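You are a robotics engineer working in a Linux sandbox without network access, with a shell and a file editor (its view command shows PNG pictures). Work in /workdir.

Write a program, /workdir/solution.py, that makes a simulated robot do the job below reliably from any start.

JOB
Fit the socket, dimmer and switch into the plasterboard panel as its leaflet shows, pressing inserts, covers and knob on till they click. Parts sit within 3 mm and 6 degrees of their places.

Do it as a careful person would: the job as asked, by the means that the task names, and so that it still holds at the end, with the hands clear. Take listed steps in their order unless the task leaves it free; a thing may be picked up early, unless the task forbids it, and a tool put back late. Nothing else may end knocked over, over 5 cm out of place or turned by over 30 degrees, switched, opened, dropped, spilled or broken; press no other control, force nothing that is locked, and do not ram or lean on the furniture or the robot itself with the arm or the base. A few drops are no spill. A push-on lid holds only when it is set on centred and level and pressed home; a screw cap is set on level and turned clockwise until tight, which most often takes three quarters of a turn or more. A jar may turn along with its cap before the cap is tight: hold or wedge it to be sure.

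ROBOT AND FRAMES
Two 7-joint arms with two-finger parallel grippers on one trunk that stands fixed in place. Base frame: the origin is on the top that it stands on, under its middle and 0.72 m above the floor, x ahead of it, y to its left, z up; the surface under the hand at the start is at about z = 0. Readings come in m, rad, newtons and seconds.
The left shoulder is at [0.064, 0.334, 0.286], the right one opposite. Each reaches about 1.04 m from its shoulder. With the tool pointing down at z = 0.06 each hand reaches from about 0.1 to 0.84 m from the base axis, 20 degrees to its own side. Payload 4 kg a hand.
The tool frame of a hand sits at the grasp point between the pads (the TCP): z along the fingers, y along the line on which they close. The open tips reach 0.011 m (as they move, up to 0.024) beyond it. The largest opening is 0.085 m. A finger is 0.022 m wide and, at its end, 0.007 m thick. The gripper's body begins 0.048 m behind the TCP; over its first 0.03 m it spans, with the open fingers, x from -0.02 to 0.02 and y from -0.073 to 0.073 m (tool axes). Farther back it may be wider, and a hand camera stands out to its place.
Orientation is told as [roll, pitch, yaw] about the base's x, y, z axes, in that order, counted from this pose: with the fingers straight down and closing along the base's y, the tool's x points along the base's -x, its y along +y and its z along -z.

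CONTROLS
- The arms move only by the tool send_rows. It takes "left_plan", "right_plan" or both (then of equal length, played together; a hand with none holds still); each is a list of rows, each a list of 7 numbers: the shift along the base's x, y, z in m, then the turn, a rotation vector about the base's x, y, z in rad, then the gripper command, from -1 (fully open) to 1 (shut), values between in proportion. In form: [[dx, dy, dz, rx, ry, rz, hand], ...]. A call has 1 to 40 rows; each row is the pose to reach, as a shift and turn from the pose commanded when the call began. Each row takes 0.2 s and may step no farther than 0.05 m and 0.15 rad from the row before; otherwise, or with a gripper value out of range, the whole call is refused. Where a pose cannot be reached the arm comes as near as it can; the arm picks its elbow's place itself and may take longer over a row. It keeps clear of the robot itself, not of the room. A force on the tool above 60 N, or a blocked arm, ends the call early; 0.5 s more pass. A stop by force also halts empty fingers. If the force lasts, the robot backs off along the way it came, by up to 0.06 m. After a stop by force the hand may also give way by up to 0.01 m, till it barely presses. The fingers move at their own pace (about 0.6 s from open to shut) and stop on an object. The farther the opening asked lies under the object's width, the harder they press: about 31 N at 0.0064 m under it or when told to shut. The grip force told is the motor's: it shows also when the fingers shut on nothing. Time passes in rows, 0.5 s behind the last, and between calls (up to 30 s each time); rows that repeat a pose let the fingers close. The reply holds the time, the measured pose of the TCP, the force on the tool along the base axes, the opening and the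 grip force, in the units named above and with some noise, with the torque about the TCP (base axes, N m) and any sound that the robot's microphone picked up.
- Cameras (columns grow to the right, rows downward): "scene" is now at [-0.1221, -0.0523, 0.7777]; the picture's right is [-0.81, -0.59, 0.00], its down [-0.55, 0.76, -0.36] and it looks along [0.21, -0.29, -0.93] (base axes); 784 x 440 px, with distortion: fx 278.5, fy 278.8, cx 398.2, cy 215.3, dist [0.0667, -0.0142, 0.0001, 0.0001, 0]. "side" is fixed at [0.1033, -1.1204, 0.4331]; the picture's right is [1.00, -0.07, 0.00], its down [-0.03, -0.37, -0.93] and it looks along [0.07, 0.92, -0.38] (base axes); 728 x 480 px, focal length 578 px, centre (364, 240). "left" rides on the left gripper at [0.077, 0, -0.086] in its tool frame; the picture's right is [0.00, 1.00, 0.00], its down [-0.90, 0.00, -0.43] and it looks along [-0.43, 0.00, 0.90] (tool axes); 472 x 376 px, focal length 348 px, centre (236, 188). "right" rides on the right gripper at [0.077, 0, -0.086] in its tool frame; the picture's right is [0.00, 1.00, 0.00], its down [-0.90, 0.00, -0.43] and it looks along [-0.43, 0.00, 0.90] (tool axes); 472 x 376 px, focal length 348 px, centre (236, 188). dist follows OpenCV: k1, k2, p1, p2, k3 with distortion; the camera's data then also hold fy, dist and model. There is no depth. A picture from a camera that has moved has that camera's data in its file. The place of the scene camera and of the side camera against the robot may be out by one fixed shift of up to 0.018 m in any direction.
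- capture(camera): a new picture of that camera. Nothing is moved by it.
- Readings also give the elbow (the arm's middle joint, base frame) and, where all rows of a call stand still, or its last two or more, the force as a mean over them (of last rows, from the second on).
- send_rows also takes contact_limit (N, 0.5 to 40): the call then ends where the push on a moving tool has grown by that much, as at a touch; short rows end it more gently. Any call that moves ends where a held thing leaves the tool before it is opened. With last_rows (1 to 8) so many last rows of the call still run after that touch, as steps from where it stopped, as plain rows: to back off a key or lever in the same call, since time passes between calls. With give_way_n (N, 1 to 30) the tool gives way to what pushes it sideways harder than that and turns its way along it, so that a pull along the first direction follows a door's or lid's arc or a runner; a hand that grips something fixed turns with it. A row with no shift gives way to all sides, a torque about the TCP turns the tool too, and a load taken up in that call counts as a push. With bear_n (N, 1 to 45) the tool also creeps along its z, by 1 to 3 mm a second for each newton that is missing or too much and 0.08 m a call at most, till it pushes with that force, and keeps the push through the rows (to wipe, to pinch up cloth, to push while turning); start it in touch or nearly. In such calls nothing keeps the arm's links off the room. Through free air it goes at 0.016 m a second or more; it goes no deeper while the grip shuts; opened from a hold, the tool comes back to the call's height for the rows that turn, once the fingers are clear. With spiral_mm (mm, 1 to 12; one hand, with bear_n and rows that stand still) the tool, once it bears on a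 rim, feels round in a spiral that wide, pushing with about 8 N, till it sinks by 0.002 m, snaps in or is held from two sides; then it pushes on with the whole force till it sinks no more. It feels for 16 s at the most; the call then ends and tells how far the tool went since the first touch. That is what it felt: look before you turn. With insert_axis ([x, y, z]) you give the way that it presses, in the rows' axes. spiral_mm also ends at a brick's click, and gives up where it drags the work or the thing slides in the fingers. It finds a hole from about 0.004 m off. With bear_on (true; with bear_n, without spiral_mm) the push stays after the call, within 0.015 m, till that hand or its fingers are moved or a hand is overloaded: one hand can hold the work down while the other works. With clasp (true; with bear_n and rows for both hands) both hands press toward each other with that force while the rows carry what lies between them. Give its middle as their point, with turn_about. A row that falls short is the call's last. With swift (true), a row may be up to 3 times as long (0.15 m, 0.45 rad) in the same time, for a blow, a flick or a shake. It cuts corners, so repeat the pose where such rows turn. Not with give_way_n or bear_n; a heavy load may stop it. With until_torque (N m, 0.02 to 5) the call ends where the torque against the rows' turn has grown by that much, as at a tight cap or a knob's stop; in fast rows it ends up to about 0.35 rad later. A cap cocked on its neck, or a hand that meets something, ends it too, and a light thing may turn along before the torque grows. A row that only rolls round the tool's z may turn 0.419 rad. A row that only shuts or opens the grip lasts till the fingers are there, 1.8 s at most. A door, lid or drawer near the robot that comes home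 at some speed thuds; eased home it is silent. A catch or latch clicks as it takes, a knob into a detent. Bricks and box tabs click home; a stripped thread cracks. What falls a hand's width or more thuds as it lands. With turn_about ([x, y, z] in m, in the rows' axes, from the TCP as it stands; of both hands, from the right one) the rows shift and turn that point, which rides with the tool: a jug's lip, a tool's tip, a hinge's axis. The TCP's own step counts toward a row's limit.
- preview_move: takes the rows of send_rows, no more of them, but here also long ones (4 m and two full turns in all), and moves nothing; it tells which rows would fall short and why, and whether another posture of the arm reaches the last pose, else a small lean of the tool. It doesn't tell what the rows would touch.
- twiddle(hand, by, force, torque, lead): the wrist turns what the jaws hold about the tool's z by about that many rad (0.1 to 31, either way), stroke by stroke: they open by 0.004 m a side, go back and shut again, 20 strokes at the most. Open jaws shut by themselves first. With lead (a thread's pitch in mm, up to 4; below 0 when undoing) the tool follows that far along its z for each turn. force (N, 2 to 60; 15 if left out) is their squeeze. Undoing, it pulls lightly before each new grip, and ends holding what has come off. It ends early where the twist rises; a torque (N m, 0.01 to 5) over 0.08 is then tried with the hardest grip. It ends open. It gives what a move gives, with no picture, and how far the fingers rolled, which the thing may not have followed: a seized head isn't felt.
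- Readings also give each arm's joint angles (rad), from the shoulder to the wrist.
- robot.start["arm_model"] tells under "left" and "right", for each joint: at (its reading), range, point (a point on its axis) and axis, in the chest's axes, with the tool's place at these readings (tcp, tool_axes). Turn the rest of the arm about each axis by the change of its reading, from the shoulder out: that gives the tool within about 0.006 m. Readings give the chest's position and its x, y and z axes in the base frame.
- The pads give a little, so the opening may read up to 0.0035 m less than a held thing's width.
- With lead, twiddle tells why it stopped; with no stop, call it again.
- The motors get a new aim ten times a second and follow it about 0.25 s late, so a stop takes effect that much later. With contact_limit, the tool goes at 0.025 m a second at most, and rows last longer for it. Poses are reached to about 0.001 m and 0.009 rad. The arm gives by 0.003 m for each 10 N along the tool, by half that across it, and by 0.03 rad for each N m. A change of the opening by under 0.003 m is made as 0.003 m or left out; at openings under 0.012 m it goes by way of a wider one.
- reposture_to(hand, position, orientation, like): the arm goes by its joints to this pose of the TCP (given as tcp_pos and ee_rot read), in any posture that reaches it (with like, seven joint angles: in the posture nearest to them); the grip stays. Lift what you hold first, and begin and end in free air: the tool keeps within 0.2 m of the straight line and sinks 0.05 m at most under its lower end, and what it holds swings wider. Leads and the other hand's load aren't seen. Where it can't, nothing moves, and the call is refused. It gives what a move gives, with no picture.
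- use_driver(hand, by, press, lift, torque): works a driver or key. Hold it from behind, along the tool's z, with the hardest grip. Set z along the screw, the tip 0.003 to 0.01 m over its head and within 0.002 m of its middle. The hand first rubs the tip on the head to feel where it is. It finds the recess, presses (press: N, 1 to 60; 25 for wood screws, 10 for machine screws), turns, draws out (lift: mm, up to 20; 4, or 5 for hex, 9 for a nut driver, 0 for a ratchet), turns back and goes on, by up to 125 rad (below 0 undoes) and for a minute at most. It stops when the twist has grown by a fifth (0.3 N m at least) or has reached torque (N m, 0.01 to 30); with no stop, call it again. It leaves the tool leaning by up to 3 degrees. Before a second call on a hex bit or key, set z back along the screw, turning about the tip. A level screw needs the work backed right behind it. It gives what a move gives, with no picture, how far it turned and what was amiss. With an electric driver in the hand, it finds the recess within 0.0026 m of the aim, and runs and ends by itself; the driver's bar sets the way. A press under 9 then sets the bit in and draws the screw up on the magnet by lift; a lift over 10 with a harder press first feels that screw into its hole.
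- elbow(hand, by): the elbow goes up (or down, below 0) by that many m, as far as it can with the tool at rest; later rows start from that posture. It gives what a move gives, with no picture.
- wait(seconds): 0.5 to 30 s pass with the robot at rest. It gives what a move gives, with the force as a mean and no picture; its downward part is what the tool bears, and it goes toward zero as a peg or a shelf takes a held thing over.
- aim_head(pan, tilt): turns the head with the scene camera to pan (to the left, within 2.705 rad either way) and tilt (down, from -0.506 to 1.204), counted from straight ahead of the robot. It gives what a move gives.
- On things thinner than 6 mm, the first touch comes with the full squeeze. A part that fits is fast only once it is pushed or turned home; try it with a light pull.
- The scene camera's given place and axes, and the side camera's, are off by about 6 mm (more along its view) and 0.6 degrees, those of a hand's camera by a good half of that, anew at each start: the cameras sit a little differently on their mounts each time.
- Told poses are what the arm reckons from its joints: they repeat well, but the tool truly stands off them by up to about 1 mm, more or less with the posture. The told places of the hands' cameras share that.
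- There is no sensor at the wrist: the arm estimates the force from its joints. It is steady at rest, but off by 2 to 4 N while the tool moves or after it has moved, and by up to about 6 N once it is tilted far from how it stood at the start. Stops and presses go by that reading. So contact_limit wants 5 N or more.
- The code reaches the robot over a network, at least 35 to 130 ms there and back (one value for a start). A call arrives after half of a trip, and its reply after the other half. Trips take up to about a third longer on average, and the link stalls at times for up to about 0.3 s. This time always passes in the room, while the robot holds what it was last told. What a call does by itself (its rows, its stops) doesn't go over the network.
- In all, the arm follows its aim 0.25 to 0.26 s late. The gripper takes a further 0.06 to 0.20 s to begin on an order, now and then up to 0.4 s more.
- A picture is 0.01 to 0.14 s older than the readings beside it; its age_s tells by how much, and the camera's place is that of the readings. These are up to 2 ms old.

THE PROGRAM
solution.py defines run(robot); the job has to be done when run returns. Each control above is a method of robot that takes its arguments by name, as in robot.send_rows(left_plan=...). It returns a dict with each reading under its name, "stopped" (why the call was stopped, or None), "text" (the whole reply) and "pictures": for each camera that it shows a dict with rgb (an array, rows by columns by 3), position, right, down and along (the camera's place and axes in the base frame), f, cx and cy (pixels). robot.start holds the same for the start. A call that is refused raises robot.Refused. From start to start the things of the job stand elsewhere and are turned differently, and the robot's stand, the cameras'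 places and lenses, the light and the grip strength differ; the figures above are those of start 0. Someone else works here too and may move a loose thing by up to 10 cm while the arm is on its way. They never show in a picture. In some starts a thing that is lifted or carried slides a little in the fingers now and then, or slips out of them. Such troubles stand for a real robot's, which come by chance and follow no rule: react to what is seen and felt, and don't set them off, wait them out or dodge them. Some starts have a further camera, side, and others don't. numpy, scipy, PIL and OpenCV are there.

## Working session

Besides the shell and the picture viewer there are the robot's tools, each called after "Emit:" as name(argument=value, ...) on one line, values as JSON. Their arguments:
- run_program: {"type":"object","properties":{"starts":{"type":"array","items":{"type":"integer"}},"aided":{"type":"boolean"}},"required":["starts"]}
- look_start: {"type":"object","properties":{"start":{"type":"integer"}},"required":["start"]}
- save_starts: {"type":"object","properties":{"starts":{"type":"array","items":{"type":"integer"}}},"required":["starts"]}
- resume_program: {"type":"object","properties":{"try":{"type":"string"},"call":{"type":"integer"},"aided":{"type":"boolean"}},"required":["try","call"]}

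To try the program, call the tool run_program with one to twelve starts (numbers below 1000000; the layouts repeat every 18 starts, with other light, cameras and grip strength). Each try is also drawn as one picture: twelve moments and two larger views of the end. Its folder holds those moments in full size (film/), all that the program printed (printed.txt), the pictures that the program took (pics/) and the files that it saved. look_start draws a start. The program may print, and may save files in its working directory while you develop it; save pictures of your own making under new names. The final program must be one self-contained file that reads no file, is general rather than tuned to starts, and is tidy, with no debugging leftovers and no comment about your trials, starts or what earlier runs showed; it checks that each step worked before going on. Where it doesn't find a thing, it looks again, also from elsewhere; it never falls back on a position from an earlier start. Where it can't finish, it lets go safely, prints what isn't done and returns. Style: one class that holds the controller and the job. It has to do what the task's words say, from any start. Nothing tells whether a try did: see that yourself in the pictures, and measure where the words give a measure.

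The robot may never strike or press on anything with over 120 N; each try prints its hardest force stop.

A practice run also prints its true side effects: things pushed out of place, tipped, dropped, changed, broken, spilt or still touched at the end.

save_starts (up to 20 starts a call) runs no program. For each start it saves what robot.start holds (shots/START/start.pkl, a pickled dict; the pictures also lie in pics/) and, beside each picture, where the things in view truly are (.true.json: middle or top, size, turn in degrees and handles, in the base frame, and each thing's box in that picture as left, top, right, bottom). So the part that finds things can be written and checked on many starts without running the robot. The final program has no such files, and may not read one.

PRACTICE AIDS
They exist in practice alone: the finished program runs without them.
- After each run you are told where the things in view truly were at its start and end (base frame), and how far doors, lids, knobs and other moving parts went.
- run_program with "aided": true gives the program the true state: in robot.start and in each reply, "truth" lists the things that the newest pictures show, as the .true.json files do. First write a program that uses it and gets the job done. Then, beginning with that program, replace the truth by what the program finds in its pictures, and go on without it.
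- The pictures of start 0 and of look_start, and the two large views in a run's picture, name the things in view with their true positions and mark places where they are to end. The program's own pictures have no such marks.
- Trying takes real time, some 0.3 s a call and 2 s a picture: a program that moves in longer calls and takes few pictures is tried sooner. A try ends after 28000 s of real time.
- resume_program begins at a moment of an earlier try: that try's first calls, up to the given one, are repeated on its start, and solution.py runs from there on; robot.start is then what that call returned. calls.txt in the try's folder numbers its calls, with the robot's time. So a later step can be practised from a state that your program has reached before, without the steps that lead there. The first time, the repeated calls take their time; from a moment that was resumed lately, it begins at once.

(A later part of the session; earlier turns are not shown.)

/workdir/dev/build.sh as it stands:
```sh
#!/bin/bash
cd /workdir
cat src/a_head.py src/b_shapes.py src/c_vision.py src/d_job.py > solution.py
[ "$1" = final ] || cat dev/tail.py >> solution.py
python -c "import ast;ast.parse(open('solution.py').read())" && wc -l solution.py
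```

```bash
cd /workdir && cat src/c_vision.py
```

```text
# Pictures

def project(view, points, pose=None):
    pose = view.pose if pose is None else pose
    local = (points - pose[:3, 3]) @ pose[:3, :3]
    return local[..., :2] / np.maximum(local[..., 2:], 1e-3) * view.focal + view.centre


def colours_at(view, points):
    """The colour class of each point's pixel: 0 outside the picture or behind the fingers."""
    pixels = np.rint(project(view, points)).astype(int)
    rows, columns = view.colours.shape
    return view.colours[pixels[..., 1].clip(0, rows - 1), pixels[..., 0].clip(0, columns - 1)]


def chroma(rgb):
    """Log ratios red to green and green to blue, and the log of the brightness."""
    logs = np.log(cv2.GaussianBlur(rgb.astype(np.float32), (0, 0), 0.7) + 4)
    return np.dstack([logs[..., 0] - logs[..., 1], logs[..., 1] - logs[..., 2], logs.mean(axis=2)])


def bench_tint(tints):
    """The bench's own chroma in a picture, by which the camera's colour cast is removed."""
    samples = tints.reshape(-1, 3)[::7]
    tint = np.array([0.16, 0.29, 5.0])
    for radius in (0.12, 0.08, 0.05, 0.05):
        near = np.linalg.norm(samples[:, :2] - tint[:2], axis=1) < radius
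        if near.mean() < 0.03:
            break
        tint = np.median(samples[near], axis=0)
    return tint


def classify(tints):
    """Colour classes from chroma that is counted from the bench's.

    Wood is also BARE where it is surely the bench: well lit, smooth and part of a wide patch.
    """
    red, yellow, light = np.moveaxis(tints, 2, 0)
    pallor = -(0.15 * red + 0.25 * yellow) / 0.085
    green = 0.6 * yellow - red
    classes = np.select(
        [(red > 0.2) & (light > -2.3), pallor > 1.6, (pallor > 0.5) & (green > 0.042),
         (pallor > 0.52) & (light > -0.55), pallor > 0.52, (pallor > -0.9) & (abs(green) < 0.08)],
        [ORANGE, BLUE, GREEN, PALE, DARK, WOOD], OTHER)
    rough = cv2.morphologyEx(cv2.GaussianBlur(light, (0, 0), 1), cv2.MORPH_GRADIENT, np.ones((5, 5)))
    plain = (-0.6 < pallor) & (pallor < 0.25) & (abs(green) < 0.05) & (light > -0.55) & (rough < 0.16)
    plain = cv2.erode(cv2.medianBlur(plain.astype(np.uint8), 5), np.ones((3, 3)))
    _, patches, stats, _ = cv2.connectedComponentsWithStats(plain)
    return (classes + BARE * (plain & (stats[patches, cv2.CC_STAT_AREA] > 1500))).astype(np.uint8)


def view_of(picture):
    """A picture without distortion, with its colour classes and its camera's told pose."""
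    focal = np.array([picture["f"], picture.get("fy", picture["f"])])
    centre = np.array([picture["cx"], picture["cy"]]) - 0.5
    rgb = picture["rgb"]
    if "dist" in picture:
        lens = np.array([[focal[0], 0, centre[0]], [0, focal[1], centre[1]], [0, 0, 1]])
        rgb = cv2.undistort(rgb, lens, np.array(picture["dist"], float))
    told = np.eye(4)
    told[:3] = np.array([picture[key] for key in ("right", "down", "along", "position")]).T
    tints = chroma(rgb)
    colours = np.pad(classify(tints - bench_tint(tints))[2:-2, 2:-2], 2)
    opponents = np.float32([[1 / 3, 0.8, -0.6], [1 / 3, 0, 1.2], [1 / 3, -0.8, -0.6]])
    image = cv2.GaussianBlur(rgb.astype(np.float32), (0, 0), 0.6) @ opponents
    return SimpleNamespace(told=told, pose=told, focal=focal, centre=centre, colours=colours,
                           image=image)


def carve(skyline, view):
    """Lowers a map of heights to where the camera sees past it onto the bare bench."""
    for height in MAP_LEVELS:
        rows, columns = np.nonzero(skyline > height)
        points = np.c_[np.c_[rows, columns] * CELL + MAP_CORNER, np.full(len(rows), height)]
        free = colours_at(view, points) & BARE > 0
        skyline[rows[free], columns[free]] = height


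def spot_shares(view, spots, places, yaws):
    """For each place and yaw, the share of the spots in sight that has the right colour."""
    points, wanted, _ = spots
    turned = (points[:, 0] + 1j * points[:, 1]) * np.exp(1j * yaws)[:, None]
    heights = np.broadcast_to(points[:, 2], turned.shape)
    found = colours_at(view, places[:, None] + np.stack([turned.real, turned.imag, heights], -1))
    in_sight = np.maximum((found > 0).sum(axis=1), 0.7 * len(points))
    return (found & wanted > 0).sum(axis=1) / in_sight


def sightings(view, form, level=0.0, most=5):
    """Rough poses, the best first, at which a thing standing at that level shows its colours."""
    eye = view.pose[:3, 3]
    size = np.ptp(form.edges[:, 1])
    stride = max(2, round(size / 30 * view.focal[0] / eye[2]))
    rows, columns = np.nonzero(view.colours[::stride, ::stride])
    rays = np.c_[(np.c_[columns, rows] * stride - view.centre) / view.focal, np.ones(len(rows))]
    rays = rays @ view.pose[:3, :3].T
    rays = rays[rays[:, 2] < -0.6 * np.linalg.norm(rays, axis=1)]
    places = eye + rays * ((level + form.height - eye[2]) / rays[:, 2:])
    places[:, 2] = level
    yaws, scores = np.zeros(len(places)), np.zeros(len(places))
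    for number, spots in enumerate(form.spots):
        if number == 1 and form.period:
            turns = np.arange(0, form.period - 0.01, np.pi / 30)
            yaws = np.tile(turns, len(places))
            places, scores = places.repeat(len(turns), axis=0), scores.repeat(len(turns))
        batches = np.array_split(np.arange(len(places)), len(places) // 20000 + 1)
        shares = np.concatenate([spot_shares(view, spots, places[i], yaws[i]) for i in batches])
        good = shares >= spots[2]
        places, yaws, scores = places[good], yaws[good], (scores + shares)[good]
    poses = []
    while len(places) and len(poses) < most:
        best = scores.argmax()
        apart = np.linalg.norm(places - places[best], axis=1)
        turn = wrap(yaws - yaws[best], form.period or 1)
        alike = (apart < size / 4) & (abs(turn) < 0.4) & (scores > scores[best] - 0.05)
        poses.append(shifted(*places[alike].mean(axis=0), yaws[best] + turn[alike].mean()))
        places, yaws, scores = (values[apart > size / 2] for values in (places, yaws, scores))
    return poses


def edge_profiles(view, points, tangents, reach):
    """Pixels, normals, and the contrast across the edge at quarter pixels along each normal."""
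    pixels = project(view, points)
    along = project(view, points + 1e-4 * tangents) - pixels
    along /= np.linalg.norm(along, axis=1, keepdims=True) + 1e-12
    normals = along[:, ::-1] * (1, -1)
    steps = np.arange(-4 * reach - 3, 4 * reach + 4) / 4
    lines = pixels[:, None] + steps[:, None] * normals[:, None]
    values = sum(cv2.remap(view.image, (lines + side * along[:, None]).astype(np.float32), None,
                           cv2.INTER_CUBIC, borderMode=cv2.BORDER_REPLICATE) for side in (-1, 0, 1))
    return pixels, normals, np.linalg.norm(values[:, 6:] - values[:, :-6], axis=2) / 3


def fit_edges(view, form, pose, spread, axes=None, screens=()):
    """Moves a pose, within about the spread along and about the axes, onto the picture's edges.

    screens are things that may hide edges.  Returns the pose, the share of the edges in
    sight that were found, and those edges with their pixels; None if too few are in sight.
    """
    axes = pose if axes is None else axes
    local = np.linalg.inv(axes) @ pose
    spread = np.array(spread)
    outline = form.edges if pose[2, 2] > 0.9 else np.vstack([form.edges, form.under])
    random = np.random.default_rng(0)
    step = np.zeros(6)

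    def pose_at(units):
        return axes @ nudge(units * spread) @ local

    for stage in range(4):
        pose = pose_at(step)
        points = carried(pose, outline[:, :3])
        shown = colours_at(view, points) > 0
        for screen in [thing(form, pose), *screens]:
            for solid in screen.form.solids:
                shown &= ~hidden(points, view.pose[:3, 3], screen.pose, solid)
        if shown.sum() < 20:
            return None
        edges, points = outline[shown], points[shown]
        pixels = project(view, points)
        motion = np.stack([project(view, carried(pose_at(step + 0.01 * unit), edges[:, :3]))
                           - pixels for unit in np.eye(6)], axis=2) / 0.01
        reach = 2 if stage else int(min(2.5 * np.linalg.norm(motion, axis=(1, 2)).max(), 60)) + 2
        _, normals, contrast = edge_profiles(view, points, edges[:, 3:] @ pose[:3, :3].T, reach)
        slopes = np.einsum("ni,nij->nj", normals, motion)
        index = np.arange(len(points))
        if stage == 0:
            for width in (1.0, 0.5, 0.25, 0.12, 0.06):
                blur = max(width * reach / 5, 0.5)
                merit = cv2.GaussianBlur(contrast / (contrast + 12), (0, 1), blur)
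                tries = np.vstack([step, step + width * random.normal(size=(1200, 6))])
                cells = np.rint(4 * (tries @ slopes.T + reach)).astype(int).clip(0, 8 * reach)
                step = tries[np.argmax(merit[index, cells].mean(1) - 0.004 * (tries ** 2).sum(1))]
            continue
        before, middle, after = contrast[:, :-2], contrast[:, 1:-1], contrast[:, 2:]
        offsets = np.arange(1 - 4 * reach, 4 * reach) / 4
        peaks = np.where((middle > before) & (middle >= after), np.minimum(middle, 30), 0)
        best = (peaks * np.exp(-(offsets / 1.5) ** 2)).argmax(axis=1)
        before, middle, after = (values[index, best] for values in (before, middle, after))
        misses = offsets[best] + (before - after) / np.minimum(before - 2 * middle + after, -1e-6) / 8
        trust = np.clip((peaks[index, best] - 4) / 12, 0, 1)
        change = np.zeros(6)
        for _ in range(5):
            weights = trust / (1 + ((misses - slopes @ change) / 0.4) ** 2)
            weighted = slopes.T * weights
            change = np.linalg.solve(weighted @ slopes + np.eye(6), weighted @ misses - step)
        step = step + change
    found = (trust > 0.1) & (abs(misses - slopes @ change) < 0.9)
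    return SimpleNamespace(pose=pose_at(step), support=found.mean(), points=edges[found, :3],
                           pixels=(pixels + misses[:, None] * normals)[found],
                           normals=normals[found])


def turned_by_marks(view, form, pose):
    """The pose turned so that the thing's marks lie on edges in the picture."""
    if form.marks is None:
        return pose
    marks, turns = form.marks

    def merit(turned):
        contrast = edge_profiles(view, carried(turned, marks[:, :3]),
                                 marks[:, 3:] @ turned[:3, :3].T, 1)[2].max(axis=1)
        return np.mean(contrast / (contrast + 10))

    return max((pose @ shifted(yaw=turn) for turn in turns), key=merit)


def detections(view, form, level=0.0):
    """Fits of all things of one shape that stand upright at that level."""
    fits = []
    for pose in sightings(view, form, level):
        spread = (0.002, 0.002, 0.0003, 0.002, 0.002, 0.06 if form.period else 1e-4)
        fit = fit_edges(view, form, pose, spread)
        if fit is None or fit.support < 0.72:
            continue
        fit.pose = turned_by_marks(view, form, fit.pose)
        place, yaw = fit.pose[None, :3, 3], np.array([heading(fit.pose)])
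        shares = [spot_shares(view, spots, place, yaw)[0] for spots in form.spots]
        if all(share >= spots[2] for share, spots in zip(shares, form.spots)):
            fit.merit = fit.support + np.mean(shares)
            fits.append(fit)
    return fits


def painted(view, form, pose):
    """The mask of the pixels that a thing covers."""
    mask = np.zeros_like(view.colours)
    for solid in form.solids:
        outline = np.int32(np.rint(project(view, carried(pose, corners(solid)))))
        cv2.fillConvexPoly(mask, cv2.convexHull(outline), 1)
    return mask


def behind(view, heights):
    """The mask of the pixels that look onto something in a map of heights."""
    rows, columns = np.indices(view.colours.shape)
    rays = np.dstack([(np.dstack([columns, rows]) - view.centre) / view.focal, np.ones(rows.shape)])
    rays, eye = rays @ view.pose[:3, :3].T, view.pose[:3, 3]
    rays = rays / np.minimum(rays[..., 2:], -0.01)
    spots = [(cells(eye + rays * (level - eye[2])), level) for level in np.arange(0, eye[2], 0.01)]
    return np.any([heights[spot[..., 0], spot[..., 1]] > level + 0.003 for spot, level in spots], axis=0)


def most_novel(views, form, points):
    """The point round which the views show the most novel pixels, and the share of these."""
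    shares = np.zeros(len(points))
    for view in views:
        distance = np.linalg.norm(points.mean(axis=0) - view.pose[:3, 3])
        size = 0.4 * np.ptp(form.edges[:, 1]) * view.focal[0] / distance
        blurred = cv2.GaussianBlur(np.pad(view.novelty[1:-1, 1:-1].clip(0), 1), (0, 0), size)
        columns, rows = np.rint(project(view, points)).astype(int).T
        inside = (0 <= rows) & (rows < len(blurred)) & (0 <= columns) & (columns < blurred.shape[1])
        shares[inside] += blurred[rows[inside], columns[inside]] / len(views)
    return points[shares.argmax()], shares.max()


def silhouettes(views, form, point):
    """Poses, however turned, with the middle near a point, that best cover the novel pixels."""
    random = np.random.default_rng(0)
    lift = shifted(z=-form.height / 2)

    def scored(pose):
        masks = [painted(view, form, pose @ lift) for view in views]
        return sum(view.novelty[mask > 0].sum() for view, mask in zip(views, masks)), pose

    field = [scored(shifted(*point, yaw) @ nudge([0, 0, 0, 0, tilt, 0]))
             for tilt in (0, form.lying, np.pi) for yaw in ROUND]
    for width, count in ((1.0, 32), (0.7, 20), (0.5, 12), (0.3, 8), (0.2, 5)):
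        for _ in range(30):
            steps = width * random.normal(size=(len(field), 6)) * np.repeat([0.005, 0.1], 3)
            field = [max(old, scored(moved(old[1], step)), key=lambda entry: entry[0])
                     for old, step in zip(field, steps)]
        field = sorted(field, key=lambda entry: entry[0])[-count:]
    return [pose @ flip @ shifted(yaw=turn) @ lift for _, pose in field for flip in (np.eye(4), DOWN)
            for turn in (SQUARE[:2] if form.period == np.pi else [0])]


def fit_views(views, form, pose, screens):
    """A thing fitted to the edges in several views; its merit is how many more were found than not."""
    for size in (1.0, 0.4, 0.1):
        spread = size * np.array([0.002, 0.002, 0.002, 0.05, 0.05, 0.05 if form.period else 1e-4])
        fits = []
        for view in views:
            fit = fit_edges(view, form, pose, spread, middle_of(form, pose), screens)
            if fit and fit.support:
                pose = fit.pose
                fits.append(fit)
    found, shown = (sum(len(fit.points) / fit.support ** power for fit in fits) for power in (0, 1))
    return thing(form, pose, merit=found - 3 * (shown - found), view=None)
```

```bash
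cd /workdir && sed -n 1,370p src/d_job.py
```

```text
class Fitter:
    """Drives the robot and does the job.  A step that goes wrong raises RuntimeError."""

    def __init__(self, robot):
        self.robot = robot
        self.readings = dict(robot.start)
        self.shoulders = {hand: np.array([*robot.start["arm_model"][hand]["point"][0][:2],
                                          robot.start["chest position"][2]]) for hand in HANDS}
        self.hand = self.aim = self.panel = self.held = self.lost = None
        self.gap = FULL_OPENING
        self.sounds = ""
        self.mount = np.eye(4)
        self.skyline = np.full(MAP_SIZE, TALLEST, np.float32)
        self.loose, self.fitted, self.failed_grasps = [], [], []

    # The arm

    def call(self, control, **arguments):
        reply = control(**arguments)
        self.readings.update(reply)
        self.sounds += str(reply.get("heard") or "")
        return reply

    def tool(self):
        turn = Rotation.from_euler("xyz", self.readings[f"{self.hand}_ee_rot"]).as_rotvec()
        return nudge([*self.readings[f"{self.hand}_tcp_pos"], *turn]) @ DOWN

    def opening(self):
        return self.readings[f"{self.hand}_opening"]

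    def gripping(self, grip):
        return abs(self.opening() - grip.width) < 0.003

    def use(self, hand):
        self.hand = hand
        self.aim = self.tool()

    def polar(self, pose):
        """The wrist's radius, bearing and rise from the shoulder; the tool's twist, lean and roll."""
        x, y, rise = pose[:3, 3] - WRIST * pose[:3, 2] - self.shoulders[self.hand]
        bearing = np.arctan2(y, x)
        return np.array([np.hypot(x, y), bearing, rise, wrap(heading(pose) - bearing - np.pi),
                         np.arctan2(pose[2, 0], -pose[2, 2]), np.arcsin(pose[2, 1])])

    def from_polar(self, radius, bearing, rise, twist, lean=0.0, roll=0.0):
        wrist = self.shoulders[self.hand] + (radius * np.cos(bearing), radius * np.sin(bearing), rise)
        return tool_pose(wrist, bearing + twist + np.pi, lean, roll) @ shifted(z=WRIST)

    def strain(self, pose):
        """How awkward a pose is for the arm; infinite where it is out of reach."""
        if pose[2, 2] > -0.6:
            return np.inf
        radius, bearing, rise, twist, _, roll = self.polar(pose)
        nearest, farthest = wrist_radii(rise)
        spare = min(radius - nearest, farthest - radius)
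        if spare < 0 or abs(twist) > 2.65 or abs(bearing) > 2.3:
            return np.inf
        return (8 * max(0.012 - spare, 0) + 0.01 * twist ** 2 + 0.3 * max(abs(twist) - 2.2, 0)
                + 3 * roll ** 2)

    def rows(self, poses):
        """The poses as a plan for the hand, with turns that run on past half a circle."""
        rows, last = [], np.zeros(3)
        for pose in poses:
            shift, turn = np.split(offset(self.aim, pose), 2)
            other = turn * (1 - 2 * np.pi / max(np.linalg.norm(turn), 1e-6))
            last = min(turn, other, key=lambda way: np.linalg.norm(way - last))
            rows.append([*shift.tolist(), *last.tolist(), 1 - 2 * self.gap / FULL_OPENING])
        return {f"{self.hand}_plan": rows}

    def follow(self, poses, **options):
        """Takes the tool through the poses, and tells whether it got to the last."""
        for first in range(0, len(poses), 40):
            batch = poses[first:first + 40]
            stopped = self.call(self.robot.send_rows, **self.rows(batch), **options)["stopped"]
            arrived = not stopped and within(self.tool(), batch[-1], 0.004, 0.05)
            pushing = not stopped and "contact_limit" in options
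            self.aim = batch[-1] if arrived or pushing else self.tool()
            if self.held and ("left the tool" in str(stopped) or not self.gripping(self.held.hold.grip)):
                self.held, self.lost = None, self.aim
                raise RuntimeError("it slipped out of the fingers")
            if not arrived:
                return False
        return True

    def straight(self, goal, stride=0.02, **options):
        step = offset(self.aim, goal)
        count = int(max(np.linalg.norm(step[:3]) / stride, np.linalg.norm(step[3:]) / 0.1)) + 1
        poses = [moved(self.aim, step * row / count) for row in range(1, count + 1)]
        return self.follow([*poses, goal], **options)

    def rise(self, height):
        self.straight(raised(self.aim, height), 0.01)

    def lower(self, height, force=7, stride=0.002):
        """Goes straight down to a height, and tells whether it got there without that push."""
        return self.straight(raised(self.aim, height - self.aim[2, 3]), stride, contact_limit=force)

    def line_up(self, goal, point):
        """Goes to a pose nearby, then corrects the yaw and the place of a point in the tool frame."""
        if not self.straight(goal, 0.004, contact_limit=8):
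            raise RuntimeError("something is in the way")
        for _ in range(3):
            miss = offset(self.tool() @ point, goal @ point) * (1, 1, 1, 0, 0, 1)
            if np.linalg.norm(miss[:2]) < 0.00025 and abs(miss[2]) < 0.0006 and abs(miss[5]) < 0.006:
                return
            self.aim = moved(goal, -0.6 * miss)
            self.straight(goal)

    def set_gap(self, gap):
        self.gap = min(gap, FULL_OPENING)
        self.follow([self.aim, self.aim])

    def leg(self, start, end):
        """Poses, a row apart, between two sets of polar coordinates."""
        count = 1
        while True:
            shares = np.linspace(0, 1, count + 1)
            shares = (shares + shares ** 2 * (3 - 2 * shares)) / 2
            poses = [self.from_polar(*(start + share * (end - start))) for share in shares]
            steps = np.reshape([offset(*pair) for pair in zip(poses, poses[1:])], (-1, 2, 3))
            excess = (np.linalg.norm(steps, axis=2) / (0.04, 0.13)).max()
            if excess < 1:
                return poses[1:]
            count = int(count * excess) + 1

    def crossings(self, start, end):
        """Paths between two sets of polar coordinates: the direct one, then detours."""
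        yield self.leg(start, end)
        rise = max(start[2], end[2])
        for radius in (min(start[0], end[0]), 0.33):
            for bearing, attitude in itertools.product((start[1], end[1]), (start[3:], end[3:])):
                corner = np.array([np.clip(radius, *wrist_radii(rise)), bearing, rise, *attitude])
                yield self.leg(start, corner) + self.leg(corner, end)

    def route(self, start, goal):
        """Poses that lead up, round the shoulder as low as is safe, and down to the goal."""
        points = hand_points(self.opening())
        if self.held:
            points = np.vstack([points, carried(self.held.pose, self.held.form.edges[:, :3])])
        ends = [self.polar(pose) for pose in (start, goal)]
        tight, roomy = self.obstacles(0.004), self.obstacles(0.016)

        def clear(pose):
            near = any(within(pose, self.from_polar(*top), 0.04, 0.4) for top in tops)
            return clearance(tight if near else roomy, carried(pose, points)) > 0.012

        for level in CARRY_LEVELS:
            tops = [end.copy() for end in ends]
            for top, pose in zip(tops, (start, goal)):
                top[2] += max(level - carried(pose, points)[:, 2].min(), 0)
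                top[0] = np.clip(top[0], *wrist_radii(top[2]))
            crossing = next((path for path in self.crossings(*tops) if all(map(clear, path))), None)
            if crossing:
                break
        return [*self.leg(ends[0], tops[0]), *(crossing or self.leg(*tops)), *self.leg(tops[1], ends[1]), goal]

    def travel(self, goal):
        if self.follow(self.route(self.aim, goal)):
            return
        if not self.readings["stopped"]:
            self.rise(max(TALLEST + 0.05 - self.aim[2, 3], 0))
            self.unwind()
            if self.follow(self.route(self.aim, goal)):
                return
        raise RuntimeError("the arm did not get there")

    def feasible(self, poses):
        """Whether the robot says that the arm can go from where it is through these poses."""
        path = [pose for ends in zip([self.aim, *poses], poses) for pose in self.route(*ends)]
        some = path[::-(len(path) // 40 + 1)][::-1]
        return "every row is in reach" in self.call(self.robot.preview_move, **self.rows(some))["text"]

    def parking_pose(self):
        return self.from_polar(0.34, 0.6 * np.sign(self.shoulders[self.hand][1]), TALLEST + 0.07, 0)

    def unwind(self):
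        """From high up, goes by the joints to the parking pose, with the elbow up and the wrist plain."""
        pose = self.parking_pose()
        self.call(self.robot.reposture_to, hand=self.hand, position=pose[:3, 3].tolist(),
                  orientation=[0, 0, float(heading(pose))], like=list(PARKED))
        self.aim = self.tool()

    def park(self):
        self.travel(self.parking_pose())
        if abs(np.subtract(self.readings[f"{self.hand}_joint angles"], PARKED))[1:].max() > 1.2:
            self.unwind()

    # Looking

    def look(self):
        """A view from the hand's camera, with the fingers blanked out."""
        view = view_of(self.call(self.robot.capture, camera=self.hand)["pictures"][self.hand])
        view.pose = view.told @ self.mount
        fingers = painted(view, SimpleNamespace(solids=finger_solids(self.opening())), self.tool())
        view.colours[cv2.dilate(fingers, np.ones((21, 21))) > 0] = 0
        return view

    def look_at(self, point, distance, lean=0.3, twist=None):
        """A view of a point from about that far, lean and twist; None if the arm can't give one."""
        heights, points = self.obstacles(0.02), hand_points(FULL_OPENING)
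        weight, twist = (0.2, self.polar(self.aim)[3] / 2) if twist is None else (1, twist)
        standoff = shifted(*(np.array([0.33, 0, -0.944]) * distance - CAMERA))
        options = []
        for yaw, tilt in itertools.product(np.arange(24) * np.pi / 12, np.arange(-1, 5) * 0.15):
            pose = tool_pose(point, yaw, tilt) @ standoff
            cost = self.strain(pose) + 2 * abs(tilt - lean) + weight * abs(self.polar(pose)[3] - twist)
            if cost < np.inf and clearance(heights, carried(pose, points)) > 0.01:
                options.append((cost, pose))
        for _, pose in sorted(options, key=lambda option: option[0])[:5]:
            if self.feasible([pose]):
                self.gap = FULL_OPENING
                self.travel(pose)
                return self.look()
        return None

    def overviews(self):
        """Views of the bench from the head as it stands, then turned, then from the hands."""
        for pan in (None, -1.0, 0.0, 1.0):
            if pan is not None:
                self.call(self.robot.aim_head, pan=pan, tilt=1.1)
            yield view_of(self.call(self.robot.capture, camera="scene")["pictures"]["scene"])
        for hand, x, y in itertools.product(HANDS, (0.25, 0.5), (0.0, 0.25, 0.5)):
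            self.use(hand)
            view = self.look_at((x, y * np.sign(self.shoulders[hand][1]), 0), 0.5)
            self.park()
            if view:
                yield view

    def find_panel(self):
        for view in self.overviews():
            for pose in sightings(view, PANEL):
                fit = fit_edges(view, PANEL, pose, (0.006, 0.006, 0.001, 0.001, 0.001, 0.04))
                if fit and fit.support > 0.55:
                    self.panel = shifted(*fit.pose[:2, 3], 0, heading(fit.pose))
                    return
        raise RuntimeError("the panel was not found")

    def round_panel(self, radius, count):
        return np.c_[circle(2 * radius, *self.panel[:2, 3], corners=count), np.zeros(count)]

    def survey(self):
        """Looks at the panel and round it, to calibrate the camera and to find the parts."""
        requests = [(point, 0.44) for point in self.round_panel(0.25, 7)]
        requests += [(self.panel[:3, 3], *angle) for angle in (
            (0.36, 0.0, 2.2), (0.27, 0.3, 0.8), (0.36, 0.3, -0.8), (0.27, 0.0, -2.2))]
        views = []
        for request in requests:
            view = self.look_at(*request)
            if view:
                carve(self.skyline, view)
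                views.append(view)
        self.calibrate(views)
        self.skyline[:] = TALLEST
        for view in views:
            view.pose = view.told @ self.mount
            self.take_stock(view)

    def calibrate(self, views):
        """Finds together the panel's pose and how the camera sits on its mount."""
        spread = (0.008, 0.008, 0.005, 0.01, 0.01, 0.025)
        fits = [(view, fit_edges(view, PANEL, self.panel, spread)) for view in views]
        fits = [(view, fit) for view, fit in fits if fit and fit.support > 0.6 and len(fit.points) > 80]
        if len(fits) < 3:
            raise RuntimeError("the panel was not seen well enough")
        scale = np.array([0.005] * 3 + [0.008] * 3 + [0.05, 0.05, 0.2])

        def poses(values):
            return nudge(values[:6]), self.panel @ shifted(*values[6:8], yaw=values[8])

        def misses(values):
            mount, panel = poses(values)
            return np.concatenate([values / scale, *(
                ((project(view, carried(panel, fit.points), view.told @ mount) - fit.pixels)
                 * fit.normals).sum(axis=1) for view, fit in fits)])

        self.mount, self.panel = poses(least_squares(misses, 0 * scale, x_scale=0.01, loss="soft_l1").x)

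    def take_stock(self, view):
        """Brings the map and the list of loose parts up to date with a view."""
        carve(self.skyline, view)
        self.loose = [part for part in self.loose if np.mean(
            colours_at(view, carried(part.pose, part.form.spots[0][0])) & WOOD) < 0.7]
        to_panel = np.linalg.inv(self.panel)
        for kind in dict(STEPS[len(self.fitted):]):
            form = SHAPES[kind]
            for fit in detections(view, form):
                if all(abs(carried(to_panel, fit.pose[:3, 3])[:2]) < (0.17, 0.08)):
                    continue
                rivals = [part for part in self.loose if within(part.pose, fit.pose, 0.03, 4)]
                if all(standing(part.pose) and (part.form is form or part.merit < fit.merit) for part in rivals):
                    self.forget(*rivals)
                    self.loose.append(thing(form, fit.pose, merit=fit.merit, view=view))

    def forget(self, *parts):
        self.loose = [part for part in self.loose if all(part is not gone for gone in parts)]

    def assembly(self):
        """The panel, once it is found, and the parts fitted to it."""
        return [] if self.panel is None else [thing(PANEL, self.panel), *self.fitted]

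    def obstacles(self, margin, without=None):
        """A map of heights, widened by the margin: known things by their shape, others as carved."""
        parts = self.assembly() + self.loose
        unknown = np.where(cv2.dilate(relief(parts), disc(0.012)) > 0, 0, self.skyline)
        unknown = cv2.morphologyEx(unknown, cv2.MORPH_OPEN, disc(0.008))
        known = relief([part for part in parts if part is not without])
        return cv2.dilate(np.maximum(known, unknown), disc(margin))

    def mark_novelty(self, view):
        """Marks each pixel: 1 if it shows something unknown, below 0 if it shows bench or board."""
        known = behind(view, self.obstacles(0.004)) & (painted(view, PLAIN_BOARD, self.panel) == 0)
        for part in [thing(HOLES_AND_LABELS, self.panel), *self.fitted, *self.loose]:
            known |= cv2.dilate(painted(view, part.form, part.pose), np.ones((5, 5))) > 0
        shows = [view.colours & colours > 0 for colours in (BARE | GREEN, WOOD, ANY)]
        view.novelty = np.float32(np.select([shows[0], shows[1], shows[2] & ~known], [-1, -0.2, 1]))

    def new_in(self, view, form):
        """Takes stock from a view, but returns the poses of new parts of that shape instead of listing them."""
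        before = list(self.loose)
        self.take_stock(view)
        new = [part for part in self.loose
               if part.form is form and not any(within(part.pose, old.pose, 0.02, 4) for old in before)]
        self.forget(*new)
        return [part.pose for part in new]

    def search(self, form, place, seat):
        """Looks round a place for a part that may lie anyhow, and lists it as loose."""
        view = self.look_at(place, 0.38)
        if view is None:
            return
        guesses = self.new_in(view, form)
        self.mark_novelty(view)
        points = place + lattice(np.arange(-0.24, 0.25, 0.008), [0.0])
        points[:, 2] = relief(self.assembly())[tuple(cells(points).T)] + form.height / 2
        point, share = most_novel([view], form, points)
        if guesses:
            point = middle_of(form, guesses[0])[:3, 3]
        elif share < 0.2:
            if np.linalg.norm((place - seat[:3, 3])[:2]) > 0.05:
                return
            point = seat[:3, 3]
        angles = ((0.0, -1.8), (0.45, -0.8), (0.0, 0.6), (0.45, 1.8))
        views = [view for view in (self.look_at(point, 0.25, *angle) for angle in angles) if view]
        self.park()
        for view in views:
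            guesses += self.new_in(view, form)
            self.mark_novelty(view)
        point, _ = most_novel(views, form, point + lattice(*[np.arange(-0.032, 0.033, 0.004)] * 2))
        guesses += [*silhouettes(views, form, point), seat, raised(seat, 0.006)]
        parts = [fit_views(views, form, pose, self.assembly() + self.loose) for pose in guesses]
        best = max(parts, key=lambda part: part.merit * (resting(form, part.pose)[2, 3] < part.pose[2, 3] + 0.003))
        if best.merit > 0:
            self.loose.append(thing(form, best.pose, merit=2, view=None))

    def find(self, form, seat):
        """Looks about, first where a part was lost, till a loose one of that shape is known."""
        if self.lost is not None:
            place, self.lost = self.lost[:3, 3] * (1, 1, 0), None
            self.park()
            self.search(form, place, seat)
        places = [self.panel[:3, 3], *self.round_panel(0.22, 7), *self.round_panel(0.42, 10),
                  *self.round_panel(0.12, 5), *self.round_panel(0.32, 9)]
        while not any(part.form is form for part in self.loose):
            if not places:
                raise LookupError("a part was not found")
            self.search(form, places.pop(0), seat)

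    def measure(self, view, part):
        """Corrects the pose of a loose part from a view, and tells whether the view shows it."""
```

```bash
cd /workdir && sed -n 371,730p src/d_job.py; cat dev/tail.py; cat dev/drops.py; cat dev/brief.sh
```

```text
        level = (0.0003, 0.002, 0.002) if standing(part.pose) else (0.0015, 0.02, 0.02)
        spread = (0.002, 0.002, *level, 0.03 if part.form.period else 1e-4)
        fit = fit_edges(view, part.form, part.pose, spread, screens=self.assembly())
        if fit is None or fit.support < 0.55:
            self.forget(part)
            self.lost = part.pose
            return False
        part.pose, part.view = fit.pose, view
        return True

    def fit_held(self, view, spread):
        """A fit of the part in the fingers, with the spread along and about the jaws' level axes."""
        tool = self.tool()
        axes = shifted(*carried(tool, np.array([0, 0, fingertip(self.opening())])), heading(tool))
        fit = fit_edges(view, self.held.form, tool @ self.held.pose, spread, axes)
        if fit is None:
            raise RuntimeError("it was not seen in the fingers")
        fit.pose = np.linalg.inv(tool) @ fit.pose
        return fit

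    def drift(self, view, guides, seat, part):
        """The small move from where the guides are thought to be to where a view shows them.

        The part is one that stands in front of them.  With too little in sight, there is no move.
        """
        edges = np.vstack([np.c_[carried(guide.pose, guide.form.edges[:, :3]),
                                 guide.form.edges[:, 3:] @ guide.pose[:3, :3].T] for guide in guides])
        fit = fit_edges(view, SimpleNamespace(edges=edges, solids=()), np.eye(4),
                        (0.0007, 0.0007, 0.0002, 0.001, 0.001, 0.004), seat, [*self.assembly(), part])
        return fit.pose if fit and fit.support > 0.6 and len(fit.points) > 60 else np.eye(4)

    # Planning

    def maps(self, without=None):
        return [self.obstacles(margin, without) for margin in (0.004, 0.012)]

    def effort(self, tool, maps, gap):
        """A cost for working at a pose: for the arm's reach and for things in the hand's way."""
        strain = self.strain(tool) + max(self.strain(raised(tool, HOVER)), self.strain(backed(tool, HOVER)))
        if strain == np.inf:
            return strain
        points = carried(tool, hand_points(min(gap, FULL_OPENING)))
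        tight, roomy = (max(-clearance(heights, points), 0) for heights in maps)
        return strain + 4 * (tight > 0.001) + 20 * tight + 0.3 * (roomy > 0.001) + 2 * roomy

    def habit(self, tool):
        """A cost for a grasp that has failed before, and a gain for the one that is at hand."""
        return (2 * sum(within(tool, failed, 0.015, 0.3) for failed in self.failed_grasps)
                - 0.3 * within(self.aim, backed(tool, HOVER), 0.012, 0.2))

    def free_spots(self, part):
        """Poses on the bare bench, within reach and near the panel, where a part can be put down."""
        heights = self.obstacles(0.024, without=part)
        outline = part.form.edges[:, :3] * (1, 1, 0)
        spots = []
        for radius in np.arange(0.12, 0.42, 0.02):
            for place in self.round_panel(radius, 60):
                spot = shifted(*place, heading(part.pose))
                if (0.28 < np.linalg.norm(self.shoulders[self.hand][:2] - place[:2]) < 0.64
                        and clearance(heights, carried(spot, outline)) > -0.01
                        and not any(within(spot, other, 0.06, 1) for other in spots)):
                    spots.append(spot)
        return spots[:16]

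    def plans(self, part, seat):
        """The ways to take a part to its seat or, if all are poor, to a spot for a better grip."""
        form, maps, ways = part.form, self.maps(part), holds(part.form.grips)

        def efforts(pose, play):
            return np.array([self.effort(pose @ hold.grasp, maps, hold.grip.width + play) for hold in ways])

        prices = np.array([1.5 * abs(hold.lean) + 10 * np.hypot(*hold.grip.frame[:2, 3]) for hold in ways])
        suits = np.where([hold.grip.seats and abs(hold.lean) < 0.36 for hold in ways], 0, np.inf)
        taking = efforts(part.pose, 0.018) + prices + [self.habit(part.pose @ hold.grasp) for hold in ways]
        standoff = max(form.floor + 0.003 - form.home - form.grips[0].frame[2, 3], 0)
        turn = heading(part.pose) - heading(seat)
        turns = [turn - wrap(turn, form.repeat)] if form.repeat else ROUND
        goals = [seat @ shifted(yaw=turn) for turn in turns]
        leaving = [efforts(raised(goal, standoff), 0.006) + suits for goal in goals]
        if (taking + leaving).min() > 2:
            onward = prices + np.min(leaving, axis=0)
            for spot in self.free_spots(part):
                there = efforts(spot, 0.018)
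                goals.append(spot)
                leaving.append(there + (there + onward).min() + 1)
        return [SimpleNamespace(cost=cost, part=part, hold=hold, goal=goal, final=number < len(turns))
                for number, goal in enumerate(goals) for hold, cost in zip(ways, taking + leaving[number])]

    def rightings(self, part):
        """The ways to begin setting a fallen part on its feet, which may take several grips."""
        form, maps = part.form, self.maps(part)
        ways = holds([grip for grip in (*form.fronts, *form.backs) if grip.turn in (0, np.pi)], STEEP_LEANS)

        def efforts(pose):
            tools = [pose @ hold.grasp for hold in ways]
            return np.array([self.effort(tool, maps, ways[0].grip.width + 0.018) + 0.3 * tool[2, 0] ** 2
                             for tool in tools])

        side = form.lying if part.pose[2, 2] > -0.4 else np.pi / 2
        rests = [resting(form, nudge([0, 0, 0, 0, tilt, 0])) for tilt in (0, -0.3, 0.3, side, np.pi)]
        goals = [spot @ shifted(yaw=turn) @ rest
                 for spot in self.free_spots(part) for turn in ROUND[::2] for rest in rests]
        if not goals:
            return
        table = np.array([efforts(goal) + 5 * (1 - goal[2, 2]) * (goal[2, 2] > 0.9) for goal in goals])
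        upright = np.array([[goal[2, 2] > 0.9] for goal in goals])
        leaving = np.where(upright, table, np.inf)
        for _ in range(3):
            leaving = table + np.where(upright, 0, 1 + (table + leaving.min(axis=0)).min(axis=1, keepdims=True))
        for turn in (SQUARE[:2] if form.period else ROUND[:8]):
            spin = shifted(yaw=turn)
            for hold, taking, costs in zip(ways, efforts(part.pose @ spin), leaving.T):
                hold = SimpleNamespace(grip=hold.grip, lean=hold.lean, grasp=spin @ hold.grasp)
                for best in np.argsort(costs)[:3]:
                    yield SimpleNamespace(cost=taking + self.habit(part.pose @ hold.grasp) + costs[best], part=part,
                                          hold=hold, goal=goals[best] @ spin.T, final=False)

    def choose(self, form, seat):
        """The best plan for any loose part of that shape."""
        self.find(form, seat)
        plans = [plan for part in self.loose if part.form is form
                 for plan in (self.plans(part, seat) if part.pose[2, 2] > 0.98 else self.rightings(part))
                 if plan.cost < np.inf]
        for plan in sorted(plans, key=lambda plan: plan.cost)[:40]:
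            if self.feasible([plan.part.pose @ plan.hold.grasp, plan.goal @ plan.hold.grasp]):
                return plan
        raise RuntimeError("it is out of reach")

    # Handling

    def approach(self, form, seat):
        """Brings the open hand over a part, following it if it has moved; returns the plan."""
        view = None
        for _ in range(7):
            plan = self.choose(form, seat)
            hover = backed(plan.part.pose @ plan.hold.grasp, HOVER)
            if view and plan.part.view is view and within(self.aim, hover, 0.012, 0.2):
                return plan
            self.gap = FULL_OPENING
            self.failed_grasps.append(plan.part.pose @ plan.hold.grasp)
            self.travel(hover)
            self.failed_grasps.pop()
            view = self.look()
            self.take_stock(view)
            if any(part is plan.part for part in self.loose):
                self.measure(view, plan.part)
        raise RuntimeError("it was not where it had been seen")

    def close_on(self, part, hold):
        self.forget(part)
        self.set_gap(0.0)
        if not self.gripping(hold.grip):
            self.lost = part.pose
            raise RuntimeError("the fingers did not close on it")
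        self.held = thing(part.form, np.linalg.inv(hold.grasp), hold=hold, origin=part.pose)

    def pick_up(self, plan):
        part, grip = plan.part, plan.hold.grip
        tips = shifted(z=fingertip(grip.width))
        self.gap = min(grip.width + 0.018, FULL_OPENING)
        self.failed_grasps.append(part.pose @ plan.hold.grasp)
        for distance in (0.017, 0.0):
            self.line_up(backed(part.pose @ plan.hold.grasp, distance), tips)
            if not self.measure(self.look(), part):
                raise RuntimeError("it was not between the fingers")
        self.close_on(part, plan.hold)
        self.failed_grasps.pop()
        self.skyline[cv2.dilate(relief([part]), disc(0.012)) > 0] = 0
        self.rise(0.03)

    def backdrop(self, over):
        """A pose to the side of this one, where the held part shows against the bare bench."""
        maps, clutter = self.maps(), self.obstacles(0.05)

        def cost(pose):
            eye, middle = carried(pose, np.array([CAMERA, self.held.pose[:3, 3]]))
            behind = middle + (middle - eye) * middle[2] / (eye[2] - middle[2])
            return self.effort(pose, maps, self.held.hold.grip.width) + (clutter[tuple(cells(behind))] > 0.005)

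        spots = [point - self.panel[:3, 3] for radius in (0.12, 0.18, 0.24) for point in self.round_panel(radius, 12)]
        return min((shifted(*spot) @ over for spot in spots), key=cost)

    def sight(self, seat):
        """From over the seat, measures the held part and its place; returns the seat as seen."""
        held, form = self.held, self.held.form
        over = raised(seat, form.entry + 0.018)
        self.travel(over @ np.linalg.inv(held.pose))
        view = self.look()
        fit = self.fit_held(view, FIRM)
        if fit.support < 0.85 or not within(fit.pose, held.pose, 0.0018, 0.025):
            self.travel(self.backdrop(self.aim))
            view = self.look()
            held.pose = max((self.fit_held(view, spread) for spread in (FIRM, SLID)),
                            key=lambda fit: fit.support).pose
            fit = self.fit_held(view, FIRM)
            if fit.support < 0.66:
                raise RuntimeError("it was not seen in the fingers")
            self.travel(over @ np.linalg.inv(fit.pose))
            view = self.look()
        held.pose = fit.pose
        guides = [part for part in self.fitted if part.form is SHAPES.get(form.guide)] or self.assembly()
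        return self.drift(view, guides, seat, thing(form, self.tool() @ held.pose)) @ seat

    def wiggle(self):
        """Rubs round in a small circle, bearing down lightly."""
        middle = raised(self.aim, self.tool()[2, 3] - self.aim[2, 3] - 0.0025)
        self.follow([middle, *(shifted(x, y) @ middle for diameter in (0.002, 0.0034)
                               for x, y in circle(diameter, corners=10)), middle, middle])

    def spiral(self):
        self.follow([self.aim] * 5, bear_n=10, spiral_mm=4, insert_axis=[0, 0, -1])

    def lower_in(self, seat):
        """Lowers the held part into its seat till it or the fingers touch; tells if it went in."""
        form, goal = self.held.form, seat @ np.linalg.inv(self.held.pose)
        self.line_up(raised(goal, form.mouth + 0.003), self.held.pose)
        for search in (None, self.wiggle, self.spiral):
            if search:
                search()
            self.lower(goal[2, 3] - 0.004)
            if self.tool()[2, 3] < goal[2, 3] + form.inside:
                return True
        return False

    def let_go(self):
        grip, self.held = self.held.hold.grip, None
        self.set_gap(grip.width + 0.007)

    def regrip(self, part):
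        """Takes a part that rests in its seat so high up that it can go home in the fingers."""
        maps = self.maps()
        self.loose.append(part)
        hold = min(holds(part.form.regrips), key=lambda hold: 3 * abs(hold.lean) + self.effort(
            raised(part.pose @ hold.grasp, 0.002), maps, hold.grip.width + 0.006))
        tool, reach = part.pose @ hold.grasp, fingertip(hold.grip.width)
        self.travel(raised(tool, 0.03))
        self.line_up(raised(tool, 0.002), shifted(z=reach))
        self.lower(self.aim[2, 3] - 0.012, stride=0.001)
        self.rise(reach - fingertip(self.opening()) + 0.0025)
        self.close_on(part, hold)

    def set_square(self, seat):
        """Turns the held part in its seat till a view shows it square."""
        for _ in range(3):
            seen = self.tool() @ self.fit_held(self.look(), SPUN).pose
            turn = offset(seen, seat)[5]
            if abs(turn) < 0.008:
                return
            self.follow([seat @ shifted(yaw=turn) @ np.linalg.inv(seat) @ self.aim] * 3)

    def clicked(self):
        """Whether a snap was heard, and no pop after it."""
        return self.sounds.rfind("snap") > self.sounds.rfind("pop")

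    def put_in(self, nominal):
        form = self.held.form
        self.sounds = ""
        for _ in range(3):
            seat = self.sight(nominal)
            if self.lower_in(seat):
                break
            self.rise(form.entry + 0.01 - form.mouth)
        else:
            raise RuntimeError("it did not go in")
        if form.spins and not self.clicked():
            self.set_square(seat)
        if form.regrips and not self.clicked():
            self.let_go()
            self.rise(0.03)
            self.regrip(thing(form, seat, merit=2, view=None))
        for force in (22, 30, 38):
            if form.clicks and not self.clicked():
                self.lower(self.aim[2, 3] - 0.03, force, 0.0015)
        self.let_go()
        self.rise(0.045)
        self.set_gap(FULL_OPENING)
        self.inspect(thing(form, nominal))

    def inspect(self, part):
        """Counts a part as fitted if it clicked, where it should, and a view shows it in place."""
        view, form = self.look(), part.form
        seat = self.drift(view, self.assembly(), part.pose, part) @ part.pose
        spread = (0.0015, 0.0015, 0.002, 0.02, 0.02, 0.03 if form.period else 1e-4)
        fit = fit_edges(view, form, seat, spread, screens=self.assembly())
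        if fit is None or fit.support < 0.6:
            self.lost = part.pose
            raise RuntimeError("it was not seen in its place")
        x, y, z, _, _, turn = offset(seat, fit.pose)
        astray = np.hypot(x, y) > 0.003 or z > min(form.inside, 0.003) or abs(turn) > form.play
        if astray or form.clicks and not self.clicked():
            self.loose.append(thing(form, fit.pose, merit=2, view=view))
            raise RuntimeError("it is not home")
        self.fitted.append(part)

    def put_down(self, spot):
        form, goal = self.held.form, spot @ np.linalg.inv(self.held.pose)
        self.travel(raised(goal, 0.03))
        self.lower(goal[2, 3] - 0.003)
        self.let_go()
        self.straight(backed(self.aim, HOVER), 0.01)
        if standing(spot):
            self.loose.append(thing(form, spot, merit=2, view=None))
        else:
            self.lost = spot

    def recover(self):
        """Frees the hand after a step has gone wrong, and puts down what it holds."""
        if not self.held:
            self.set_gap(self.opening() + 0.008 if self.opening() > 0.02 else self.gap)
        self.rise(max(0.16 - self.aim[2, 3], 0))
        if self.held:
            part = thing(self.held.form, self.tool() @ self.held.pose)
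            maps, gap = self.maps(), self.held.hold.grip.width + 0.006
            grasp = np.linalg.inv(self.held.pose)
            spots = [self.held.origin, *self.free_spots(part)]
            self.put_down(min(spots, key=lambda spot: self.effort(spot @ grasp, maps, gap)))
        self.park()

    # The job

    def fit(self, kind, gang):
        """Fits one part, starting afresh after each trouble, and tells whether it is in place."""
        form, troubled = SHAPES[kind], False
        for _ in range(9):
            try:
                if troubled:
                    self.recover()
                    troubled = False
                plan = self.approach(form, self.panel @ shifted(GANGS[gang], 0, form.home))
                self.pick_up(plan)
                if plan.final:
                    self.put_in(plan.goal)
                    return True
                self.put_down(plan.goal)
            except (RuntimeError, self.robot.Refused) as trouble:
                print(f"{kind}: {trouble}")
                troubled = True
        self.recover()
        return False

    def work(self):
        try:
            for hand in HANDS:
                self.use(hand)
                self.park()
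            self.find_panel()
            self.use(min(HANDS, key=lambda hand: np.linalg.norm(self.shoulders[hand] - self.panel[:3, 3])))
            self.survey()
            for step in STEPS:
                if not self.fit(*step):
                    break
            self.park()
        except (RuntimeError, LookupError, self.robot.Refused) as trouble:
            print(trouble)
        if len(self.fitted) < len(STEPS):
            print("Not fitted:", ", ".join(kind for kind, _ in STEPS[len(self.fitted):]))


def run(robot):
    Fitter(robot).work()


# ---- dev logging
import functools, time as _time, traceback, pickle
np.set_printoptions(precision=1, suppress=True, linewidth=220)
_log = open("log.txt", "w", buffering=1)
def L(*a): print(*a, file=_log)
def _mm(p): return f"{p[:3, 3] * 1000} {np.degrees(heading(p)):.1f}"
def _d(a, b):
    o = offset(a, b); return f"{o[:3]*1000} {np.round(o[3:]*1000)}"
def _name(form): return next((k for k, v in SHAPES.items() if v is form), "panel")
def _wrap(name, after=None, before=None):
    orig = getattr(Fitter, name)
    @functools.wraps(orig)
    def f(s, *a, **k):
        pre = before(s, *a, **k) if before else None
        r = orig(s, *a, **k)
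        if after: after(s, r, pre, *a, **k)
        return r
    setattr(Fitter, name, f)
_n = [0, 0]
def _call(s, r, pre, control, **k):
    _n[0] += 1
    if "camera" in k: _n[1] += 1
    opts = {x: y for x, y in k.items() if not x.endswith("_plan")}
    if r.get("stopped") or r.get("heard"):
        L(f"   #{_n[0]} t={r['time']:.0f}", opts, "z=%.1f tip=%.1f" % (s.tool()[2, 3] * 1000, 1000 * carried(s.tool(), np.array([[x, 0, fingertip(s.opening())] for x in (-0.011, 0.011)]))[:, 2].min()), "F", r.get(s.hand + "_ft_force"), "w", s.opening(), str(r.get("stopped")).split("): ")[-1][:40], r.get("heard") or "")
_wrap("call", _call)
def _follow(s, r, pre, poses, **k):
    if not r and not s.readings["stopped"]: L("   SHORT", _d(s.tool(), poses[-1]), np.round(s.polar(poses[-1]), 2).tolist(), s.readings[s.hand + "_joint angles"], "F", s.readings[s.hand + "_ft_force"], s.readings["text"][-200:].replace("\n", " | "))
_wrap("follow", _follow)
_wrap("travel", lambda s, r, pre, g: L(f"  travel #{_n[0]}", _mm(g), np.round(s.polar(g), 2).tolist(), "j", np.round(s.readings[s.hand + "_joint angles"], 1)))
_wrap("route", lambda s, r, pre, a, b: setattr(s, "_top", max(p[2, 3] for p in r)))
_wrap("feasible", lambda s, r, pre, p: r or L("  infeasible", [np.round(s.polar(q), 2).tolist() for q in p], s.readings["text"].split("(", 1)[-1][:120].replace("\n", " ")))
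_wrap("calibrate", lambda s, r, pre, v: L("calibrated", s.hand, len(v), _mm(s.panel), _d(np.eye(4), s.mount)))
def _survey(s, r, pre):
    L("loose", [(_name(p.form), *np.round(p.pose[:2, 3] * 1000).tolist()) for p in s.loose])
    pickle.dump(dict(hand=s.hand, shoulders=s.shoulders, panel=s.panel, mount=s.mount, skyline=s.skyline.astype(np.float16), aim=s.aim, loose=[(_name(p.form), p.pose) for p in s.loose]), open("state.pkl", "wb"))
    cv2.imwrite(f"map_{s.hand}.png", np.uint8(np.clip(s.obstacles(0.0) / 0.28, 0, 1) ** 0.6 * 255)[::-1, ::-1])
_wrap("survey", _survey)
_wrap("choose", lambda s, r, pre, *a: L("  plan", _name(r.part.form), _mm(r.part.pose), "cost %.2f" % r.cost, "turn %.0f lean %.2f" % (np.degrees(heading(r.hold.grasp)), r.hold.lean), "final" if r.final else ("RELAY", _mm(r.goal))))
_wrap("fit", lambda s, r, pre, *a: L("==", a, r, "t=%.0f" % s.readings["time"], f"#{_n[0]}"), lambda s, *a: L("== start", a))
_wrap("measure", lambda s, r, pre, v, p: L("  measure", r, _d(pre, p.pose), "sup %.2f" % _last[0]), lambda s, v, p: p.pose)
_wrap("fit_held", lambda s, r, pre, v, sp: L("  held", "SLID" if sp is SLID else "", _d(s.tool() @ s.held.pose, s.tool() @ r.pose), "sup %.2f" % r.support, "top %.2f" % s._top))
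_wrap("wiggle", lambda s, r, pre: L("  WIGGLE sank %.1f" % ((pre - s.tool()[2, 3]) * 1000), s.readings[s.hand + "_ft_force"]), lambda s: s.tool()[2, 3])
_wrap("drift", lambda s, r, pre, v, g, seat, o: L("  drift", len(g), _d(seat, r @ seat), "sup %.2f n %d" % tuple(_last[:2])))
_wrap("lower_in", lambda s, r, pre, seat: L("  lower_in", r, _d(seat, s.tool() @ s.held.pose)))
_wrap("inspect", lambda s, r, pre, p: L("  inspect", _d(p.pose, _last[2]), "sup %.2f n %d" % tuple(_last[:2])))
_wrap("recover", None, lambda s: L("  RECOVER", f"#{_n[0]} pic {_n[1]}", "held" if s.held else "", "w", s.opening(), _mm(s.tool()), "sup %.2f" % _last[0], _said[-1:]))
_said = []
_print = print
def print(*a, **k):
    if "file" not in k: _said.append(" ".join(map(str, a)))
    _print(*a, **k)
_wrap("unwind", None, lambda s: L("  UNWIND", np.round(s.readings[s.hand + "_joint angles"], 1)))
def _search(s, r, pre, form, place, seat):
    L("  SEARCH", _name(form), place * 1000, f"#{pre[0]}-{_n[0]}", [(_mm(p.pose), "tilt %.2f" % np.arccos(min(p.pose[2, 2], 1))) for p in s.loose if p.form is form and not any(p is q for q in pre[1])], "merits", sorted(_merits)[::-1][:5]); _merits.clear()
_wrap("search", _search, lambda s, *a: (_n[0], list(s.loose)))
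_merits = []
_fit_views = fit_views
def fit_views(*a):
    r = _fit_views(*a); _merits.append((round(r.merit), round(float(np.arccos(np.clip(r.pose[2, 2], -1, 1))), 1))); return r
_last = [0, 0, None]
_fit_edges = fit_edges
def fit_edges(*a, **k):
    r = _fit_edges(*a, **k)
    _last[:] = (r.support, len(r.points), r.pose) if r else (-1, 0, None)
    return r

_sight = Fitter.sight
_dropped = set()
def _drop(s, seat):
    n = len(s.fitted)
    if n in _dropped or n not in DROPS:
        return _sight(s, seat)
    _dropped.add(n)
    rng = np.random.default_rng(int(abs(s.panel[0, 3]) * 1e5) + n)
    path = s.route(s.aim, raised(seat, s.held.form.entry + 0.018) @ np.linalg.inv(s.held.pose))
    path = [p for p in path if p[2, 3] > 0.09] or path
    far = [np.linalg.norm(p[:2, 3] - s.aim[:2, 3]) for p in path]
    pose = path[int(np.argmin(np.abs(np.array(far) - rng.uniform(*SHARE) * far[-1])))]
    maps = s.maps()
    options = [pose @ nudge([0, 0, 0, 0, t, 0]) for t in rng.permutation(np.arange(-9, 10) * 0.1) if abs(t) >= TILT] + [pose]
    pose = next((p for p in options if s.effort(p, maps, 0.085) < 1 and s.feasible([p])), pose)
    s.travel(pose)
    L("  DROP", _name(s.held.form), _mm(s.tool() @ s.held.pose), "tilt %.2f" % np.arccos(np.clip((s.tool() @ s.held.pose)[2, 2], -1, 1)))
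    s.held, s.lost = None, s.aim
    s.set_gap(FULL_OPENING)
    raise RuntimeError("dropped on purpose")
Fitter.sight = _drop
#!/bin/bash
for d in /workdir/runs/$1_start*; do echo "-- $(basename $d)"; grep -h "RECOVER\|SEARCH\|UNWIND\|SHORT\|WIGGLE\|pop\|RELAY.*cost -\|spiral" $d/log.txt | sed 's/RuntimeError: //; s/the force on.*much//' | cut -c1-150 | head -${2:-8}; done
```

```bash
cd /workdir && dev/build.sh
```

```text
1477 solution.py
```

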